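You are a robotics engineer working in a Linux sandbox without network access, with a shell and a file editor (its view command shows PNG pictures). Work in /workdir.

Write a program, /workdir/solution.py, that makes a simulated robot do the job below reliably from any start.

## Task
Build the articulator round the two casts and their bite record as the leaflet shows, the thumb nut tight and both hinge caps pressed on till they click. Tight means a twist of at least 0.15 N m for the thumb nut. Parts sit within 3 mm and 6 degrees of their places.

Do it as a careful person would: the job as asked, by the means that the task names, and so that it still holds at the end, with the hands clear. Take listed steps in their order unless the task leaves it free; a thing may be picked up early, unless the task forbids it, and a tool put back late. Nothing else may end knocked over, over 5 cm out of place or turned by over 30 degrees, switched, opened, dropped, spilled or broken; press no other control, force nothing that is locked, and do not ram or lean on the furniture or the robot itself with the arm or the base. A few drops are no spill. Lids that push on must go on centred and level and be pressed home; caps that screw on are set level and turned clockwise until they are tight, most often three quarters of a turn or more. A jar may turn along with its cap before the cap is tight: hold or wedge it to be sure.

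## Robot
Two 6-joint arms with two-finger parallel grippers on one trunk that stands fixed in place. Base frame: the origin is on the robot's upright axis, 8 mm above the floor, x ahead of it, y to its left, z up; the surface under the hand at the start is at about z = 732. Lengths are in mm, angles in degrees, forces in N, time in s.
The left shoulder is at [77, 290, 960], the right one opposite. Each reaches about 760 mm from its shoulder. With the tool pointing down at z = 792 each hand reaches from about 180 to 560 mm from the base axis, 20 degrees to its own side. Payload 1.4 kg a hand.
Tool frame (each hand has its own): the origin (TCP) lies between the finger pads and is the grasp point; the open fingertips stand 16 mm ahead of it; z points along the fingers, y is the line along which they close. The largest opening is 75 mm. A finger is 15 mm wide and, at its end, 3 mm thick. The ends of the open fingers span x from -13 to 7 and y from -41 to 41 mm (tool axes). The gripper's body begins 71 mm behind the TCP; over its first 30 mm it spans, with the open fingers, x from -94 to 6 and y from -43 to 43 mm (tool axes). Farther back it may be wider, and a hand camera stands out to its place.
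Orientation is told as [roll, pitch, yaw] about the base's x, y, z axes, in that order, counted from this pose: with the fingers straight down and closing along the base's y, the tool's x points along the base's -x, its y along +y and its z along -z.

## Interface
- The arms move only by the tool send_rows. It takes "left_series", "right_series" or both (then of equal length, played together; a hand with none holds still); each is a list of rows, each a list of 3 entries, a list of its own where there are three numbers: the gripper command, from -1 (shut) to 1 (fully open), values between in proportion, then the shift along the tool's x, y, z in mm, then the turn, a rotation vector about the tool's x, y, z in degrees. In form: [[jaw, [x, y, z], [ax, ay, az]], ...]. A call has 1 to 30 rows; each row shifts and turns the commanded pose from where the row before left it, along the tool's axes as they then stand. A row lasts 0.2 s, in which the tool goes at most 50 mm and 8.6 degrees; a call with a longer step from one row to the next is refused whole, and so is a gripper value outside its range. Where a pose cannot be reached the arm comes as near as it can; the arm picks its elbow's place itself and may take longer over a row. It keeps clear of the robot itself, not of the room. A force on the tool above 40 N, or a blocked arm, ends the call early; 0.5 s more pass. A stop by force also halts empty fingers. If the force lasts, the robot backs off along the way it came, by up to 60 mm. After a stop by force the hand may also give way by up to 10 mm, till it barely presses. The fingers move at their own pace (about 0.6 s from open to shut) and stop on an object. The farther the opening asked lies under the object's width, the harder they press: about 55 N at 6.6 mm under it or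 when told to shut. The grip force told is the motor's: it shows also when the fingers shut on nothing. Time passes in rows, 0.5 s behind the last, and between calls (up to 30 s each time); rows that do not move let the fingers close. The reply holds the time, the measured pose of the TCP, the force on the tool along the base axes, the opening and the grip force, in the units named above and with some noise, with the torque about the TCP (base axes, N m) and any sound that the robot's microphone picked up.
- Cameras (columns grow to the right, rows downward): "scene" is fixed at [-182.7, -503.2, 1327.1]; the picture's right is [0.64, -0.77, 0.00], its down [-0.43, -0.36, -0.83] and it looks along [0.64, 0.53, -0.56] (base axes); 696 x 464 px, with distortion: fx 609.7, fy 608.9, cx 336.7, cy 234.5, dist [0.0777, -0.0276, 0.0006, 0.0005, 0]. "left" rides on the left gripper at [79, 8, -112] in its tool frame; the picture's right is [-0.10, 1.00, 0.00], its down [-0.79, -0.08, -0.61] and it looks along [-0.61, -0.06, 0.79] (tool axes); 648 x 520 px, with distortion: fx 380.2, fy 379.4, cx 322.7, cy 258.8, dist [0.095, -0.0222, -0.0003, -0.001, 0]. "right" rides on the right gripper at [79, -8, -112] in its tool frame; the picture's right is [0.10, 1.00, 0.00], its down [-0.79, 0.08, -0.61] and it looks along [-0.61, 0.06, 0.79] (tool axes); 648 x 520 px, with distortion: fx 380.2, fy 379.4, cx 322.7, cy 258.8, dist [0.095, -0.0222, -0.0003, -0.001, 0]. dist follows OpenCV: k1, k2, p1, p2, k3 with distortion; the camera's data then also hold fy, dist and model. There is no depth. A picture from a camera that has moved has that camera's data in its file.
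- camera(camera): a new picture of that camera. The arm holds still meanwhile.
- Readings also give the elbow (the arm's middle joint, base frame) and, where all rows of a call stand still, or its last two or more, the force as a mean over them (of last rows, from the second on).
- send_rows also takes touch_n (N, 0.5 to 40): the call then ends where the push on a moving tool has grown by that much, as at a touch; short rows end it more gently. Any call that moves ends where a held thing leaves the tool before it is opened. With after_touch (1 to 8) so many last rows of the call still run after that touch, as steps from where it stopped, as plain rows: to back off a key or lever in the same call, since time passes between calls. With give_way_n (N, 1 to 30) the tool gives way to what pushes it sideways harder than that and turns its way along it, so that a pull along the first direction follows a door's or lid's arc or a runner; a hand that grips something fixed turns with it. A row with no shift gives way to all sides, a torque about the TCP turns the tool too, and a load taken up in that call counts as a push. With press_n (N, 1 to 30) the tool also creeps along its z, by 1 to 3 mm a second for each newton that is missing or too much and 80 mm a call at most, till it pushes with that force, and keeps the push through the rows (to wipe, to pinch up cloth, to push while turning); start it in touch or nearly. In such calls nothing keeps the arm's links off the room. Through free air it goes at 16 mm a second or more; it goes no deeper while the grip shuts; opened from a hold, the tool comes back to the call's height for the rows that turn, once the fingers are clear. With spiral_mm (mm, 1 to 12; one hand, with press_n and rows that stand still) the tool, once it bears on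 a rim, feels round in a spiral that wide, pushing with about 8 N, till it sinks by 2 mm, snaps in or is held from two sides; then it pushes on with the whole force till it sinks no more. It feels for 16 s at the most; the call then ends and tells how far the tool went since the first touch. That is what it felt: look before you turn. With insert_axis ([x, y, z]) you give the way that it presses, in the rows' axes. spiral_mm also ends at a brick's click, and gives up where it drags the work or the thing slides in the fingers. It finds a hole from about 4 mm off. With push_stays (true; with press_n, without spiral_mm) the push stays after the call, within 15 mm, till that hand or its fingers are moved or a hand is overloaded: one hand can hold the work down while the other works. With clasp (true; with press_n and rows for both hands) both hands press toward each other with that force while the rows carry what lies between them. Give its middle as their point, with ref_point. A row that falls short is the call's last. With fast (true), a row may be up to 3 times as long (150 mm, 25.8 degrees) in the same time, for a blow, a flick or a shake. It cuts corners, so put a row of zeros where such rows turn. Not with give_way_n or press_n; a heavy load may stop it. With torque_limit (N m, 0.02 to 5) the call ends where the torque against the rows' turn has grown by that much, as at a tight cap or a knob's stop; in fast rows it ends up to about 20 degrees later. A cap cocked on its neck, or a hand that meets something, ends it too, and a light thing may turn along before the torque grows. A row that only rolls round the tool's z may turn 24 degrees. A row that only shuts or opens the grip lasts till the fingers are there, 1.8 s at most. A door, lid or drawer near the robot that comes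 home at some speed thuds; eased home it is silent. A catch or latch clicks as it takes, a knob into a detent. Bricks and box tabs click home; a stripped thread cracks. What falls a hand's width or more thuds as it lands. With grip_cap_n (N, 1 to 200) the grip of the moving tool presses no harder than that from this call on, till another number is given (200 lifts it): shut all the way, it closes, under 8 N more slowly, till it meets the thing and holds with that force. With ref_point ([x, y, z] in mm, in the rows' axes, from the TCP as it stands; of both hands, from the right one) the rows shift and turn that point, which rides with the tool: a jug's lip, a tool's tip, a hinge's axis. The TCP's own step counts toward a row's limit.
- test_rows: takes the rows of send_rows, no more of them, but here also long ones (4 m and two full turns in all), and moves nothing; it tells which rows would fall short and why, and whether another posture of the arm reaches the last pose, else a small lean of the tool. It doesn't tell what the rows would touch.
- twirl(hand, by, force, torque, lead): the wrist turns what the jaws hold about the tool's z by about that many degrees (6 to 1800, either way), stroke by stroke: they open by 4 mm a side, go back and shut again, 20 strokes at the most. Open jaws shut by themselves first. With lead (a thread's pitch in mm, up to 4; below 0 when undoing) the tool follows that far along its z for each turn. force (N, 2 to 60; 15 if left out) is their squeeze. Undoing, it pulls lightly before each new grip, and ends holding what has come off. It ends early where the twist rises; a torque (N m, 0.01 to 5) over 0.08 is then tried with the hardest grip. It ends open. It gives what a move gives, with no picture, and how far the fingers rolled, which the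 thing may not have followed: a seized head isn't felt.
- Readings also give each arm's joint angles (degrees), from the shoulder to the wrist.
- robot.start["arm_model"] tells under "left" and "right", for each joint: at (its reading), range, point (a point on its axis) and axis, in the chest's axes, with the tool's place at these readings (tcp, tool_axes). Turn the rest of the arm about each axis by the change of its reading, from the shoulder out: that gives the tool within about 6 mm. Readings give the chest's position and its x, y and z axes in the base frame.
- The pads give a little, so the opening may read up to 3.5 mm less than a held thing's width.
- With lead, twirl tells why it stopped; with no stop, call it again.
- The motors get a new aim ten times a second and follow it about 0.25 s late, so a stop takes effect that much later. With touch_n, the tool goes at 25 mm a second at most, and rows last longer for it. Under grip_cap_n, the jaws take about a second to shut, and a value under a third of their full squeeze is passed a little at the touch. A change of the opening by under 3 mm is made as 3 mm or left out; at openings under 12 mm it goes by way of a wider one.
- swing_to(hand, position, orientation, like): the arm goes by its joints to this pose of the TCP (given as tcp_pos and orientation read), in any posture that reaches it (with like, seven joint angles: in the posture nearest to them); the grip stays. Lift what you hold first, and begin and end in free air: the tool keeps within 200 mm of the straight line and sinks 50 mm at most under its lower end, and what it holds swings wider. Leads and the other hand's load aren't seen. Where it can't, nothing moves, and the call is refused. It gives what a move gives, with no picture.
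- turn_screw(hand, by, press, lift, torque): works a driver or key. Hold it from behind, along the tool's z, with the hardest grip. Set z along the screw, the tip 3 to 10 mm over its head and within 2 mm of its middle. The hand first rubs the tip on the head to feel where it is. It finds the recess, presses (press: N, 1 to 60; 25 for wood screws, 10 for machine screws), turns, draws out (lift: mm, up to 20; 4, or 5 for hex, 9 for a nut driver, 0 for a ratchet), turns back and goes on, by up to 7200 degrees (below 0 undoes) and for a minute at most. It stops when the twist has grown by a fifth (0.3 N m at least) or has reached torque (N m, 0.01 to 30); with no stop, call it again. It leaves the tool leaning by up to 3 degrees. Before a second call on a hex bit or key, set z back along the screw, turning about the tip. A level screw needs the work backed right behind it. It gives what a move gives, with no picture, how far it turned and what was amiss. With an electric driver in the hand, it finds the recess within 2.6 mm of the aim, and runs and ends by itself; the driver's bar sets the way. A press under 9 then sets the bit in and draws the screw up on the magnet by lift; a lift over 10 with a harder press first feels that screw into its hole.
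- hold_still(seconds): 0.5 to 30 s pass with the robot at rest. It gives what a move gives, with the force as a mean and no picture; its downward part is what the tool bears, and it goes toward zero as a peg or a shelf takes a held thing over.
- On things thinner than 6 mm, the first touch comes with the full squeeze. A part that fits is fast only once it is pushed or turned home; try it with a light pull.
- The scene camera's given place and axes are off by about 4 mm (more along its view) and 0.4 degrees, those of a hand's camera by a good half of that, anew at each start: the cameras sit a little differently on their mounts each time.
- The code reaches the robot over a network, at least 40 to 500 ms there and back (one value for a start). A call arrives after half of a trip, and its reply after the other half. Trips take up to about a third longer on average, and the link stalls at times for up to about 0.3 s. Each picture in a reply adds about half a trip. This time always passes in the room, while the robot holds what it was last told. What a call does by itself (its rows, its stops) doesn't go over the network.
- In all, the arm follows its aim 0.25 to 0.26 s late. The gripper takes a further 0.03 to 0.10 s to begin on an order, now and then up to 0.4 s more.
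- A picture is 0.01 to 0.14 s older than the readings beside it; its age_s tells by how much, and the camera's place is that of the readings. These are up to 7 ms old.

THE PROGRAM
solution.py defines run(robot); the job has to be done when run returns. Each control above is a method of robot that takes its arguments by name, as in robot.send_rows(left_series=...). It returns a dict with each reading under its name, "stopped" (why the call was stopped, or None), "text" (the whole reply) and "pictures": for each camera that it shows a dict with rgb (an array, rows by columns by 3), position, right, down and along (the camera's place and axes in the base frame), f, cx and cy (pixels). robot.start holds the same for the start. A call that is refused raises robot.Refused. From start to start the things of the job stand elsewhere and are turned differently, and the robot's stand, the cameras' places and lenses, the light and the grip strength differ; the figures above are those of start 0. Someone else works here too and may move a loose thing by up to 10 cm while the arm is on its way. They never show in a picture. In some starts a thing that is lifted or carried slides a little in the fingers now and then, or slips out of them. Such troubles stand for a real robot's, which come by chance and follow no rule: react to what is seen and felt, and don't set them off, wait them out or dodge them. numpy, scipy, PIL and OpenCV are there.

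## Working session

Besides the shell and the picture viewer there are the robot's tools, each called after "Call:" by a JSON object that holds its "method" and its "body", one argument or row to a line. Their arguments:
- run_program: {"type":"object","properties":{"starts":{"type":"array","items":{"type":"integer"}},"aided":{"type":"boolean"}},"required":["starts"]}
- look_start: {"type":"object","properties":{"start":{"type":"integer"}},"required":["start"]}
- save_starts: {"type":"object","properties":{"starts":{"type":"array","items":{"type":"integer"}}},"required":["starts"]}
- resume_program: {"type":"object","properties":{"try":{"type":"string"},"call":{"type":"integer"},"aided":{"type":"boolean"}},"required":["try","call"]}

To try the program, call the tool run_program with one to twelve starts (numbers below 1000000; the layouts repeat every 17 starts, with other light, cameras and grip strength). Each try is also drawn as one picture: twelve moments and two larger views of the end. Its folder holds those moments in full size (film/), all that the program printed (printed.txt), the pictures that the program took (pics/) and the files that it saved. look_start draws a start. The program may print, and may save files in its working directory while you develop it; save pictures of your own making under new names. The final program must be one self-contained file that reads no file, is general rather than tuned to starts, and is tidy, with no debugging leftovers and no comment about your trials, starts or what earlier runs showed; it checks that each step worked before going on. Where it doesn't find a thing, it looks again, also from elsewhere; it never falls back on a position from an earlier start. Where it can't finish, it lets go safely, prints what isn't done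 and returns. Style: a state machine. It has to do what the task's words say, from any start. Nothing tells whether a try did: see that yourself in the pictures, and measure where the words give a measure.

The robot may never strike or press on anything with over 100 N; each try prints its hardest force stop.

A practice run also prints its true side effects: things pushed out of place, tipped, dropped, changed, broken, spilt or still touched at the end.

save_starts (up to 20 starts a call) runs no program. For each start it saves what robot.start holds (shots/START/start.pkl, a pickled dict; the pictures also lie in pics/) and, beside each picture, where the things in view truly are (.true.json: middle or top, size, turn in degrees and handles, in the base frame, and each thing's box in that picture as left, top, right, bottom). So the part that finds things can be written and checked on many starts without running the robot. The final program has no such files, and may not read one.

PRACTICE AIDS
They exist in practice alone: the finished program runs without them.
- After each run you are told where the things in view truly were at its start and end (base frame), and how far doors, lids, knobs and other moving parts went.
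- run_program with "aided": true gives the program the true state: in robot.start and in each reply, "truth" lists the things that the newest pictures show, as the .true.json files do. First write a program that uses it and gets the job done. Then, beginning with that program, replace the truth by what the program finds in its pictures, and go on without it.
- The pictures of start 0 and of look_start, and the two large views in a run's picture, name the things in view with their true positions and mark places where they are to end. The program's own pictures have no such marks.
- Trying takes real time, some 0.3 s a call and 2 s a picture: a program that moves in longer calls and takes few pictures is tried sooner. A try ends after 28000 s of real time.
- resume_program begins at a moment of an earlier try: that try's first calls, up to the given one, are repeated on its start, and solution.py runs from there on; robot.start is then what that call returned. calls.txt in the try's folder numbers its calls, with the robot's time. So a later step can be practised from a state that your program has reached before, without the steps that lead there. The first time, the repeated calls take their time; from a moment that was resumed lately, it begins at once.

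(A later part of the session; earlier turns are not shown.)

```bash
cd /workdir && wc -l src/*.py && cat src/h_world.py
```

```text
   104 src/a_geometry.py
   148 src/b_shape.py
   211 src/c_parts.py
   247 src/d_view.py
    63 src/e_kinematics.py
   124 src/f_belief.py
   188 src/g_hand.py
   403 src/h_world.py
   104 src/hh_hunt.py
   370 src/i_planner.py
   632 src/j_job.py
  2594 total
# ---------------------------------------------------------------------------
# Finding the things and keeping track of them
# ---------------------------------------------------------------------------

MODEL_ERROR = spread(0.15, 0.1)
CAMERA_ERROR = spread(0.5, 0.15)
ANYWHERE = spread([40, 40, 0.15], [0.15, 0.15, 15])
NUDGED = spread([4, 4, 0.1], [0.1, 0.1, 5])
PLAY = spread([1.5, 1.5, 0.5], [0.8, 0.8, 2])
SLID = spread(3, 5)
TUMBLED = spread(5, [10, 10, 6])
SLIDING = spread([6, 0.3, 7], [1.5, 9, 1.5])
LEVEL = np.linalg.inv(spread([1e3, 1e3, 0.6], [0.9, 0.9, 1e3]))
GOOD_FIT, SURE_FIT = 0.5, 0.8


def carried(doubt, frame):
    """A doubt about a frame, in the axes that the frame is given in."""
    return adjoint(frame) @ doubt @ adjoint(frame).T


def in_fingers(rest, doubt):
    return carried(doubt, inverse(rest) @ pose(PAD))


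def about_middle(shape, rest, doubt):
    return carried(doubt, pose(shape.middle, rest[:3, :3].T))


class Thing(Node):
    def __init__(self, belief, name, kind, seat=(0, 0, 0), base=None):
        self.name, self.kind, self.shape, self.seat, self.base = name, kind, kind.shape, pose(seat), base
        self.found = self.fallen = self.set_on = self.fastened = False
        self.best_score = self.lead_over_twins = 0.0
        self.mishaps = collections.Counter()
        super().__init__(belief, None, np.eye(4), np.zeros((6, 6)))

    def attach(self, parent, rest, doubt):
        super().attach(parent, rest, self.possible(doubt))

    def possible(self, doubt):
        """A round thing's turn about its own axis neither shows nor matters."""
        keep = np.array([1, 1, 1, 1, 1, self.kind.period != ROUND])
        return doubt * keep * keep[:, None]

    def unsettle(self):
        self.belief.loosen(self, self.slack, 1.0)

    @property
    def slack(self):
        """How it may have moved unnoticed."""
        standing = self.parent.parent is None and not self.fallen
        return self.possible(PLAY if self.done else about_middle(self.shape, self.rest, NUDGED) if standing else SLID)

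    @property
    def middle(self):
        return apply(self.placed, self.shape.middle)

    @property
    def sought(self):
        """Whether to look out for it: it is missing, or what was taken for it has never fitted very well."""
        doubtful = not self.found or (self.parent.parent is None and self.best_score < SURE_FIT)
        return doubtful and not self.fallen and self.name not in IN_STAND

    @property
    def done(self):
        return self.set_on and (self.fastened or self.kind not in (NUT, CAP))

    @property
    def meeting(self):
        """The point of it at which it meets what it goes onto."""
        return self.kind.lead + max(self.base.seat[2, 3] - self.seat[2, 3], 0) * UP

    def centred(self, at):
        """The pose, shifted onto the middle of what the part goes onto."""
        return shifted(at, apply(self.base.placed @ inverse(self.base.seat) @ self.seat - at, self.meeting) * [1, 1, 0])

    def misfit(self, place):
        """The shift of its middle, its turn and its tilt, counted from a place."""
        off = inverse(place) @ self.placed
        turn = 0.0 if self.kind.period == ROUND else wrap(yaw_of(off), self.kind.period)
        return self.middle - apply(place, self.shape.middle), turn, tilt_of(off)

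    def sits(self, place, limits):
        shift, turn, tilt = self.misfit(place)
        if self.kind in (NUT, CAP) and not self.fastened:
            shift, tilt = (shift - np.clip(shift[2], 0, self.kind.proud - 1) * UP) * [0.45, 0.45, 1], tilt / 2
        return norm(shift) < limits[0] and np.hypot(turn, tilt) < limits[1]

    def turns(self, first=0.0):
        return np.array([upright(0, 0, 0, first + yaw) for yaw in np.arange(0, 360, self.kind.period)])


class World:
    def __init__(self, robot):
        self.robot, self.belief = robot, Belief()
        self.bench = Node(self.belief, None, pose((0, 0, 738)), spread([0, 0, 15], [0.03, 0.03, 0]))
        self.left, self.right = self.hands = [Hand(robot, self.belief, name) for name in SIDE]
        self.left.other, self.right.other = self.right, self.left
        self.frame, self.leaflet, self.stand = fixtures = [
            Thing(self.belief, *named) for named in (("frame", FRAME), ("leaflet", LEAFLET), ("stand", STAND))]
        self.named = {thing.name: thing for thing in fixtures}
        for name, kind, seat, base in STEPS:
            self.named[name] = Thing(self.belief, name, kind, seat, self.named[base])
        self.things = list(self.named.values())
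        self.parts = self.things[len(fixtures):]
        self.site = None

    def study_fingers(self, hand):
        """Finds how the camera sits on its mount from the outlines of the fingers."""
        fit = Fit(hand.picture(), finger_outlines(hand.gap), *self.belief.expect(hand.camera, hand.tool), reach=20)
        if fit.score > GOOD_FIT:
            self.belief.learn(hand.camera, hand.tool, fit.at, fit.information, fit.pull)

    def look(self, hand):
        sight = Sight(self, hand, hand.picture())
        sight.study()
        return sight

    def settle(self, part, placed):
        """Takes a part that has fallen to be where it was found."""
        parent = next((holder for holder, place in self.sockets(part)
                       if norm(apply(placed - holder.placed @ place, part.kind.lead) * [1, 1, 0.4]) < 8
                       and tilt_of(placed) < 20), self.bench)
        part.attach(parent, inverse(parent.placed) @ placed, spread(1.5, 2))
        part.found = part.fallen = True

    def laid_down(self, part):
        """The pose that the part would sink into if it leant on nothing."""
        down = min(part.shape.footings, key=lambda down: part.placed[2, :3] @ down)
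        tip = Rotation.align_vectors([-UP], [part.placed[:3, :3] @ down])[0].as_matrix()
        return shifted(part.shape.lying(tip @ part.placed[:3, :3]), (*part.middle[:2], self.bench.placed[2, 3]))

    def sockets(self, part):
        """What the part can be stuck into, and where."""
        holes = [(self.stand, turn @ pose(IN_STAND[part.name])) for turn in self.stand.turns() if part.name in IN_STAND]
        return holes + [(self.frame, other.seat) for other in self.parts if other.kind is part.kind]

    def solids(self, but):
        return [planes for thing in self.things if thing.found and but not in (thing, thing.parent)
                for planes in screens_of(thing.shape, thing.placed)]

    def vacant(self, thing, position):
        """Whether the thing could lie there: over the bench, and not where another thing is."""
        return self.on_bench(position) and outside(self.solids(thing), position) > 2

    def jostle(self, share=0.1):
        """The frame and all that is on it may have shifted under a touch, but seated parts stay level and together."""
        self.belief.loosen(self.frame, NUDGED / 200, 1.0)
        for part in self.parts:
            if part.parent is self.frame:
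                self.belief.loosen(part, part.possible(share * PLAY), 1.0)
            if part.done:
                self.belief.learn(self.frame, part, upright(*part.rest[:2, 3], part.seat[2, 3], yaw_of(part.rest)), LEVEL)
                sideways = adjoint(pose(-part.meeting))[:2] / part.kind.play
                self.belief.learn(part.base, part, inverse(part.base.placed) @ part.centred(part.placed), sideways.T @ sideways)

    def place_of(self, part):
        """Where the leaflet draws the part."""
        return self.frame.placed @ part.seat

    def seat_of(self, part):
        return part.centred(self.place_of(part))

    def on_bench(self, positions):
        if self.site is None:
            return (np.abs(positions[..., :2] - [475, 0]) < [275, 500]).all(-1)
        return (np.abs(apply(inverse(self.site), positions)[..., :2] - [75, -25]) < [295, 495]).all(-1)


class Sight:
    """What one picture tells of the world."""

    def __init__(self, world, hand, view):
        self.world, self.belief, self.hand, self.camera, self.view = world, world.belief, hand, hand.camera, view
        self.eye, self.gripper = hand.camera.placed, gripper_shape(round(hand.gap))
        self.confirmed, self.screened = {}, []

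    def study(self):
        """Learns from the surest fits first, so that they guide the others."""
        world = self.world
        fits = {thing: self.fit(thing) for thing in world.things if thing.found and self.in_view(thing)}
        for thing in sorted(fits, key=lambda thing: -fits[thing].score * min(fits[thing].support, 40) ** 0.25):
            if fits[thing].seen > 0.15:
                self.track(thing)
        self.screened = [thing for thing, fit in fits.items() if fit.seen < 0.25]
        for thing in world.things:
            if thing.sought and (thing is world.frame or world.frame.parent):
                self.find(thing)

    def in_view(self, thing):
        middle = apply(inverse(self.eye), thing.middle)
        return middle[2] > 30 and norm(middle[:2]) - thing.shape.radius < middle[2]

    def screens(self, thing, at):
        """The solids that may hide the thing, in the camera's axes."""
        screens = screens_of(self.gripper, inverse(self.camera.rest))
        middle, back, other_hand = apply(at, thing.shape.middle), inverse(self.eye), self.hand.other
        others = [(other.shape, at @ other.rest if other.parent is thing else back @ other.placed)
                  for other in self.world.things if other is not thing and other.found]
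        for shape, other_at in others + [(gripper_shape(round(other_hand.gap)), back @ other_hand.tool.placed)]:
            there = apply(other_at, shape.middle)
            if norm(unit(there) - unit(middle)) < shape.radius / norm(there) + thing.shape.radius / norm(middle) + 0.05:
                screens += screens_of(shape, other_at)
        return screens

    def fit(self, thing, slack=None):
        expected, doubt = self.belief.expect(self.camera, thing)
        return self.fit_near(thing, expected, doubt if slack is None else 3 * doubt + slack)

    def fit_near(self, thing, expected, doubt):
        """The best fit within the doubt, by way of a search where that spans more than a few pixels."""
        shape, view, doubt, screens = thing.shape, self.view, doubt + MODEL_ERROR, self.screens(thing, expected)
        fits = [Fit(view, shape, expected, doubt, screens, 5)]
        if fits[0].seen > 0.15 and fits[0].score < 0.93:
            blur, guesses = fits[0].outline.variants(expected, doubt)
            if blur > 2:
                starts = search(view, shape, guesses, screens, 2 * int(min(1.5 * blur + 2, 45)), thing.kind.colour, 2)
                fits += [Fit(view, shape, expected, doubt, screens, 6, start) for _, start in starts]
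        return max(fits, key=lambda fit: fit.merit)

    def track(self, thing):
        fit = self.fit(thing)
        loose, held = thing.parent is self.world.bench, thing.parent is self.hand.tool
        if fit.seen > 0.35 and (fit.score < 0.8 or held):
            slack = thing.possible(in_fingers(thing.rest, SLIDING)) if held else thing.slack
            moved = self.fit_slidden(thing, slack) if held else self.fit(thing, slack)
            if moved.merit > fit.merit + 0.08 and moved.score > GOOD_FIT + 0.05 and moved.seen > 0.3:
                self.belief.loosen(thing, slack, 1.0)
                fit = moved
        if fit.score > GOOD_FIT and fit.seen > 0.2:
            self.learn(thing, fit)
        elif loose and fit.seen > 0.5 and fit.score < 0.3 and thing is not self.world.leaflet:
            thing.found = False
        if thing.kind.twins and loose and fit.score > 0.35 and fit.seen > 0.2:
            self.tell_from_twins(thing, fit.at)

    def tell_from_twins(self, thing, at):
        """Adds up the evidence, picture by picture, for the pose against those that look much like it."""
        own, *others = (Fit(self.view, thing.shape, at @ twin, 10 * MODEL_ERROR, self.screens(thing, at @ twin), 4).evidence
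                        for twin in (np.eye(4), *thing.kind.twins))
        thing.lead_over_twins = leads = 0.8 * thing.lead_over_twins + own - np.array(others)
        if leads.min() < 0:
            thing.attach(thing.parent, thing.rest @ thing.kind.twins[leads.argmin()], NUDGED / 4)
            thing.lead_over_twins = -leads.min()

    def fit_slidden(self, thing, slack):
        """A held thing slides down along the pads and turns about the line between them."""
        expected, doubt = self.belief.expect(self.camera, thing)
        screens, down = self.screens(thing, expected), self.hand.tool.placed[2, :3] * [-1, 0, -1]
        guesses = [inverse(self.camera.rest) @ pose(PAD, rot("y", turn)) @ pose(slide * down - PAD) @ thing.rest
                   for turn in (-36, -27, -19, -12, -7, -3, 0, 3, 7, 12, 19, 27, 36) for slide in range(-4, 21, 4)]
        starts = [start for _, start in search(self.view, thing.shape, guesses, screens, 8, thing.kind.colour, 4)]
        fits = [Fit(self.view, thing.shape, expected, doubt + slack + MODEL_ERROR, screens, 6, start)
                for start in starts + [expected]]
        return max(fits, key=lambda fit: fit.merit)

    def learn(self, thing, fit):
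        error = MODEL_ERROR * (100 if thing is self.world.leaflet else 1)
        self.belief.learn(self.camera, thing, fit.at, fit.information, fit.pull, error)
        self.eye, thing.best_score = self.camera.placed, max(thing.best_score, fit.score)
        self.confirmed[thing] = fit.score

    def find(self, thing):
        """Looks for a thing that stands upright anywhere on the bench."""
        world, finds = self.world, []
        bench, doubt = self.belief.expect(self.camera, world.bench)
        score, seen = (0.45, 0.2) if thing is world.leaflet else (0.6, 0.6)
        score, reaches = (SURE_FIT, (12, 24, 36)) if world.site is None else (thing.best_score + 0.1 if thing.found else score, (8,))
        for rest, reach in itertools.product(self.proposals(thing)[:10], reaches):
            prior = carried(doubt, inverse(rest)) + thing.possible(ANYWHERE) + MODEL_ERROR
            fit = Fit(self.view, thing.shape, bench @ rest, prior, self.screens(thing, bench @ rest), reach)
            if fit.score > score and fit.seen > seen and self.coloured(thing, fit):
                finds.append((fit, rest))
        if not finds:
            return
        fit, rest = max(finds, key=lambda find: find[0].score)
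        thing.attach(world.bench, rest, ANYWHERE)
        thing.found, thing.best_score, thing.lead_over_twins = True, 0.0, 0.0
        self.learn(thing, fit)
        if thing.kind.twins:
            self.tell_from_twins(thing, fit.at)
        if world.site is None:
            world.site = thing.placed
        if thing is world.stand:
            self.fill_stand()

    def coloured(self, thing, fit):
        inner = (fit.outline.pixels - 3 * fit.outline.normals)[fit.outline.contour]
        return not thing.kind.colour or self.view.sample(inner[None], self.view.colour(thing.kind.colour)).mean() > 0.3

    def proposals(self, thing, stances=(np.eye(4),), floors=(0,)):
        """Poses, at these heights over the bench, in which the thing would fit the picture, the likeliest first."""
        world, shape, found = self.world, thing.shape, []
        bench, reach = inverse(self.eye) @ world.bench.placed, 16 + 2 * int(min(shape.radius / 12, 14))
        spots = self.behind_frame if thing is world.leaflet else self.blobs if thing.kind.colour else self.sweep
        for stance in stances:
            for rests in spots(thing, bench, stance, floors):
                guesses = [bench @ rest @ stance for rest in rests]
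                for score, start in search(self.view, shape, guesses, self.screens(thing, guesses[0]), reach, thing.kind.colour, 3):
                    start = start @ inverse(stance)
                    position = self.on_plane(bench, start[:3, 3], rests[0][2, 3])
                    found.append((score, upright(*position, yaw_of(inverse(bench) @ start)) @ stance))
        return [rest for _, rest in sorted(found, key=lambda item: -item[0])]

    def explain(self, but):
        """Marks the gripper and the edges of all known things in the view."""
        known = self.gripper_mask()
        for thing in self.world.things:
            if thing.found and thing is not but:
                at = inverse(self.eye) @ thing.placed
                outline = Outline(self.view, thing.shape, at, self.screens(thing, at), None)
                half = outline.normals[:, ::-1] * [1, -1] * outline.length[:, None] / 2
                dashes = np.stack([outline.pixels - half, outline.pixels + half], 1).round().astype(np.int32)
                cv2.polylines(known, dashes, False, 1, 8 if thing is self.world.leaflet else 4)
        self.view.explain(known)

    def strokes(self):
        """The rays to both ends of each straight edge in the picture that is not explained."""
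        view = self.view
        ends = cv2.createLineSegmentDetector().detect(cv2.cvtColor(view.rgb, cv2.COLOR_RGB2GRAY))[0].reshape(-1, 2, 2)
        explained = view.sample(np.linspace(ends[:, 0], ends[:, 1], 12), view.explained).mean(0) > 0.7
        return view.rays(ends).reshape(-1, 2, 3)[(norm(ends[:, 0] - ends[:, 1]) > 20) & ~explained] @ self.eye[:3, :3].T

    def support(self, points):
        """How clearly the picture shows an edge along each column of points."""
        pixels = self.view.project(apply(inverse(self.eye), points))
        bins = direction_bins((pixels[-1] - pixels[0])[:, ::-1] * [1, -1])
        x, y = np.clip(pixels.round().astype(int), -1, [self.view.width, self.view.height]).T + SEARCH_PAD
        return np.array(self.view.edges)[bins[:, None], y, x].mean(1)

    def gripper_mask(self):
        mask = np.zeros(self.view.rgb.shape[:2], np.uint8)
        for corners in self.gripper.corners:
            hull = cv2.convexHull(self.view.project(apply(inverse(self.camera.rest), corners)).astype(np.int32))
            cv2.polylines(cv2.fillConvexPoly(mask, hull, 1), [hull], True, 1, 9)
        return mask

    def fill_stand(self):
        """The posts and the pin stand in the stand's holes; each is confirmed before it is gripped."""
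        world = self.world
        nearer = min(world.stand.turns(), key=lambda turn: norm(apply(world.stand.placed @ turn, IN_STAND["left post"])
                                                                - world.frame.middle))
        for name, hole in IN_STAND.items():
            thing = world.named[name]
            if thing.parent in (None, world.stand):
                lean = 2.0 if thing.kind is PIN else 0.5
                thing.attach(world.stand, nearer @ pose(hole), spread([0.4, 0.4, 0.3], [lean, lean, 1.5]))
                thing.found = True

    @staticmethod
    def on_plane(bench, ray, height):
        """Where a ray meets the level plane at a height over the bench, in the bench's axes."""
        eye, way = inverse(bench)[:3, 3], ray @ bench[:3, :3]
        return eye + way * (height - eye[2]) / min(way[2], -1e-6)

    def behind_frame(self, *_):
        site = inverse(self.world.bench.placed) @ self.world.site
        yield [site @ upright(x, y, 0, yaw) for x in range(190, 320, 30) for y in range(-120, 121, 40) for yaw in (-4, 0, 4)]

    def blobs(self, thing, bench, stance, floors):
        """For each patch of the thing's colour and size, the ways in which it might lie there."""
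        world, shape = self.world, thing.shape
        mask = (self.view.colour(thing.kind.colour) > 0.5) * (1 - self.gripper_mask())
        mask = cv2.morphologyEx(mask, cv2.MORPH_OPEN, np.ones((3, 3), np.uint8))
        _, _, stats, centres = cv2.connectedComponentsWithStats(mask)
        middle, solids, found = apply(stance, shape.middle)[2], world.solids(thing), []
        for area, ray in zip(stats[1:, cv2.CC_STAT_AREA], self.view.rays(centres)[1:]):
            for floor in floors:
                position = self.on_plane(bench, ray, floor + middle)
                size = shape.radius * self.view.focal[0] / max(apply(bench, position)[2], 1)
                there = apply(world.bench.placed, position)
                if 0.3 < area / size ** 2 < 5 and world.vacant(thing, there):
                    if not floor or outside(solids, there - middle * UP) < 8:
                        yaws = thing.kind.yaws(stance, 15 if shape.radius < 60 else 7.5)
                        found.append((-area, [upright(*position[:2], floor, yaw) for yaw in yaws]))
        return [rests for _, rests in sorted(found, key=lambda item: item[0])[:8]]

    def sweep(self, thing, bench, *_, cell=1.5):
        """The likeliest places of a flat thing's outline, in the picture redrawn as if taken from straight above."""
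        middle = thing.shape.middle[2]
        y, x = np.mgrid[-560:660:cell, 180:860:cell].astype(np.float32)
        pixels = self.view.project(apply(bench, np.stack([x, y, np.full_like(x, 2 * middle)], -1)))
        rows, columns = np.nonzero(self.view.inside(pixels))
        if not len(rows):
            return []
        window = np.s_[rows.min():rows.max() + 1, columns.min():columns.max() + 1]
        x, y, pixels = x[window], y[window], pixels[window]
        shown = padded(self.view.inside(pixels).astype(np.float32), 0)
        maps = [layer * shown for layer in edge_maps(self.view.sample(pixels))]
        points, _, outward, _, contour = thing.shape.seen_from(1e4 * UP + 1)
        chosen = np.flatnonzero(contour)[::max(1, contour.sum() // 60)]
        found = []
        for yaw in np.arange(0, thing.kind.period, 4):
            turn = rot("z", yaw).T
            offsets = np.round(points[chosen] @ turn / cell).astype(int) + SEARCH_PAD
            score = sum(maps[b][row:row + x.shape[0]:2, column:column + x.shape[1]:2]
                        for b, (column, row, _) in zip(direction_bins(outward[chosen] @ turn), offsets))
            _, top, _, (column, row) = cv2.minMaxLoc(score)
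            position = np.array([x[2 * row, 2 * column], y[2 * row, 2 * column], middle])
            if top > 0.4 * len(chosen) and self.world.vacant(thing, apply(self.world.bench.placed, position)):
                found.append((-top, [upright(*position[:2], 0, yaw)]))
        return [rests for _, rests in sorted(found, key=lambda item: item[0])[:4]]
```

```bash
cd /workdir && cat src/hh_hunt.py
```

```text
# ---------------------------------------------------------------------------
# Finding a part that has fallen, and may lie or lean in any way
# ---------------------------------------------------------------------------

QUARTER_TURNS = Rotation.create_group("O").as_matrix()


def along(direction):
    """A rotation that takes z into the direction."""
    x, y, z = direction
    return rot("z", np.degrees(np.arctan2(y, x))) @ rot("y", np.degrees(np.arctan2(np.hypot(x, y), z)))


class Hunt:
    """Patches of colour or straight edges propose poses of the part, and all the sights together judge them."""

    def __init__(self, world, part, sights):
        self.world, self.part, self.shape, self.sights = world, part, part.shape, sights
        self.solids = world.solids(part) + [np.array([[0, 0, 1, -world.bench.placed[2, 3]]])]
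        for sight in sights:
            sight.explain(part)

    def find(self):
        guesses = self.by_colour() if self.part.kind.colour else self.by_edges()
        return self.best(self.part.placed, guesses, 16 if self.part.kind.colour else 6)

    def confirm(self, placed):
        """The best of the pose and all those that differ from it by quarter turns."""
        middle = pose(self.shape.middle)
        return self.best(placed, [placed @ middle @ pose(rotation=turn) @ inverse(middle) for turn in QUARTER_TURNS], 12)

    def best(self, hunch, guesses, most):
        """Judges a hunch and the likeliest guesses, of which no more than most may lie in one place."""
        chosen = [hunch]
        for _, placed in sorted(map(self.slide, guesses), key=lambda slid: -slid[0]):
            if len(chosen) < 32 and sum(norm(apply(placed - other, self.shape.middle)) < 45 for other in chosen[1:]) < most:
                chosen.append(placed)
        evidence, placed = max(map(self.judge, chosen), key=lambda verdict: verdict[0])
        return placed if evidence > 1.5 * self.shape.radius else None

    def in_the_open(self, positions):
        """Over the bench, but not at the leaflet, which is full of straight lines."""
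        leaflet = self.world.leaflet
        at_leaflet = (np.abs(apply(inverse(leaflet.placed), positions)[..., :2]) < [104, 222]).all(-1)
        return self.world.on_bench(positions) & ~(leaflet.found & at_leaflet)

    def by_colour(self):
        return [self.world.bench.placed @ rest for sight in self.sights
                for rest in sight.proposals(self.part, self.part.kind.stances, range(0, 121, 15))[:20]]

    def by_edges(self):
        lengthwise = along(np.eye(3)[np.argmax(self.shape.box[1] - self.shape.box[0])]).T
        rolls = np.arange(0, min(self.part.kind.period, 180), 22.5)
        return [pose((a + b) / 2, along(way) @ rot("z", roll) @ lengthwise) @ pose(-self.shape.middle)
                for a, b in self.lines() for way in (a - b, b - a) for roll in rolls]

    def lines(self):
        """The ends of the straight edges in space that the sights agree on best."""
        strokes, lines = {sight: sight.strokes() for sight in self.sights}, np.zeros((0, 2, 3))
        for one, other in itertools.permutations(self.sights, 2):
            normals = np.cross(strokes[other][:, 0], strokes[other][:, 1])
            depths = normals @ (other.eye - one.eye)[:3, 3] / (strokes[one] @ normals.T + 1e-12)
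            ends = one.eye[:3, 3] + depths.transpose(2, 0, 1)[..., None] * strokes[one]
            lines = np.vstack([lines, ends.reshape(-1, 2, 3)])
        lengths = norm(lines[:, 0] - lines[:, 1])
        lines = lines[(lengths > 30) & (lengths < 2 * self.shape.radius) & self.in_the_open(lines.mean(1))]
        clear = outside(self.solids, np.linspace(lines[:, 0], lines[:, 1], 6)).min(0)
        lines = lines[(clear > -4) & (clear < 45)]
        points = np.linspace(lines[:, 0], lines[:, 1], 14)[1:-1]
        scores = sum(sight.support(points) for sight in self.sights) * norm(lines[:, 0] - lines[:, 1]) ** 0.3
        for _ in range(min(30, len(lines))):
            a, b = line = lines[np.argmax(scores)]
            yield line
            alike = np.abs(unit(lines[:, 0] - lines[:, 1]) @ unit(a - b)) > 0.998
            scores[alike & (norm(lines.mean(1) - line.mean(0)) < 14)] = -np.inf

    def slide(self, placed):
        """The shift of a pose that suits all the sights best: its score, and the pose."""
        shifts = np.mgrid[-20:21:2, -20:21:2, -20:21:2].reshape(3, -1).T
        middle, total = apply(placed, self.shape.middle), np.zeros(len(shifts))
        for sight in self.sights:
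            view, back = sight.view, inverse(sight.eye)
            outline = Outline(view, self.shape, back @ placed, sight.screens(self.part, back @ placed), None)
            if outline.contour.sum() >= 10:
                pixels = view.project(apply(back, middle + np.eye(4, 3)))
                scores = slide_scores(view, outline, 60, self.part.kind.colour).astype(np.float32)
                total += outline.seen * (view.sample(30 + shifts[None] @ (pixels[:3] - pixels[3]) / 2, scores)[0] - 0.3)
        return total.max(), shifted(placed, shifts[np.argmax(total)])

    def judge(self, placed):
        """Fits a pose to all the sights; gives how strongly they speak for it, and the pose."""
        part, belief = self.part, Belief()
        node = Node(belief, None, placed, part.possible(about_middle(self.shape, placed, TUMBLED)))
        eyes = {sight: Node(belief, None, sight.eye, CAMERA_ERROR) for sight in self.sights}
        merits = {sight: sight.fit_near(part, inverse(sight.eye) @ placed, 4 * MODEL_ERROR).evidence for sight in eyes}
        for sight in sorted(eyes, key=merits.get, reverse=True):
            fit = sight.fit_near(part, *belief.expect(eyes[sight], node))
            if fit.seen > 0.25 and fit.score > 0.4:
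                belief.learn(eyes[sight], node, fit.at, fit.information, fit.pull, 25 * MODEL_ERROR)
        fits = [sight.fit_near(part, inverse(sight.eye) @ node.placed, 9 * MODEL_ERROR) for sight in eyes]
        witnesses = sum(fit.seen for sight, fit in zip(eyes, fits) if fit.score > 0.55 and sight.coloured(part, fit))
        clear = outside(self.solids, apply(node.placed, self.shape.skin))
        possible = clear.min() < 25 and np.quantile(clear, 0.25) > -5 and self.in_the_open(apply(node.placed, self.shape.middle))
        return (witnesses > 1.1 and possible) * sum(fit.evidence for fit in fits), node.placed
```

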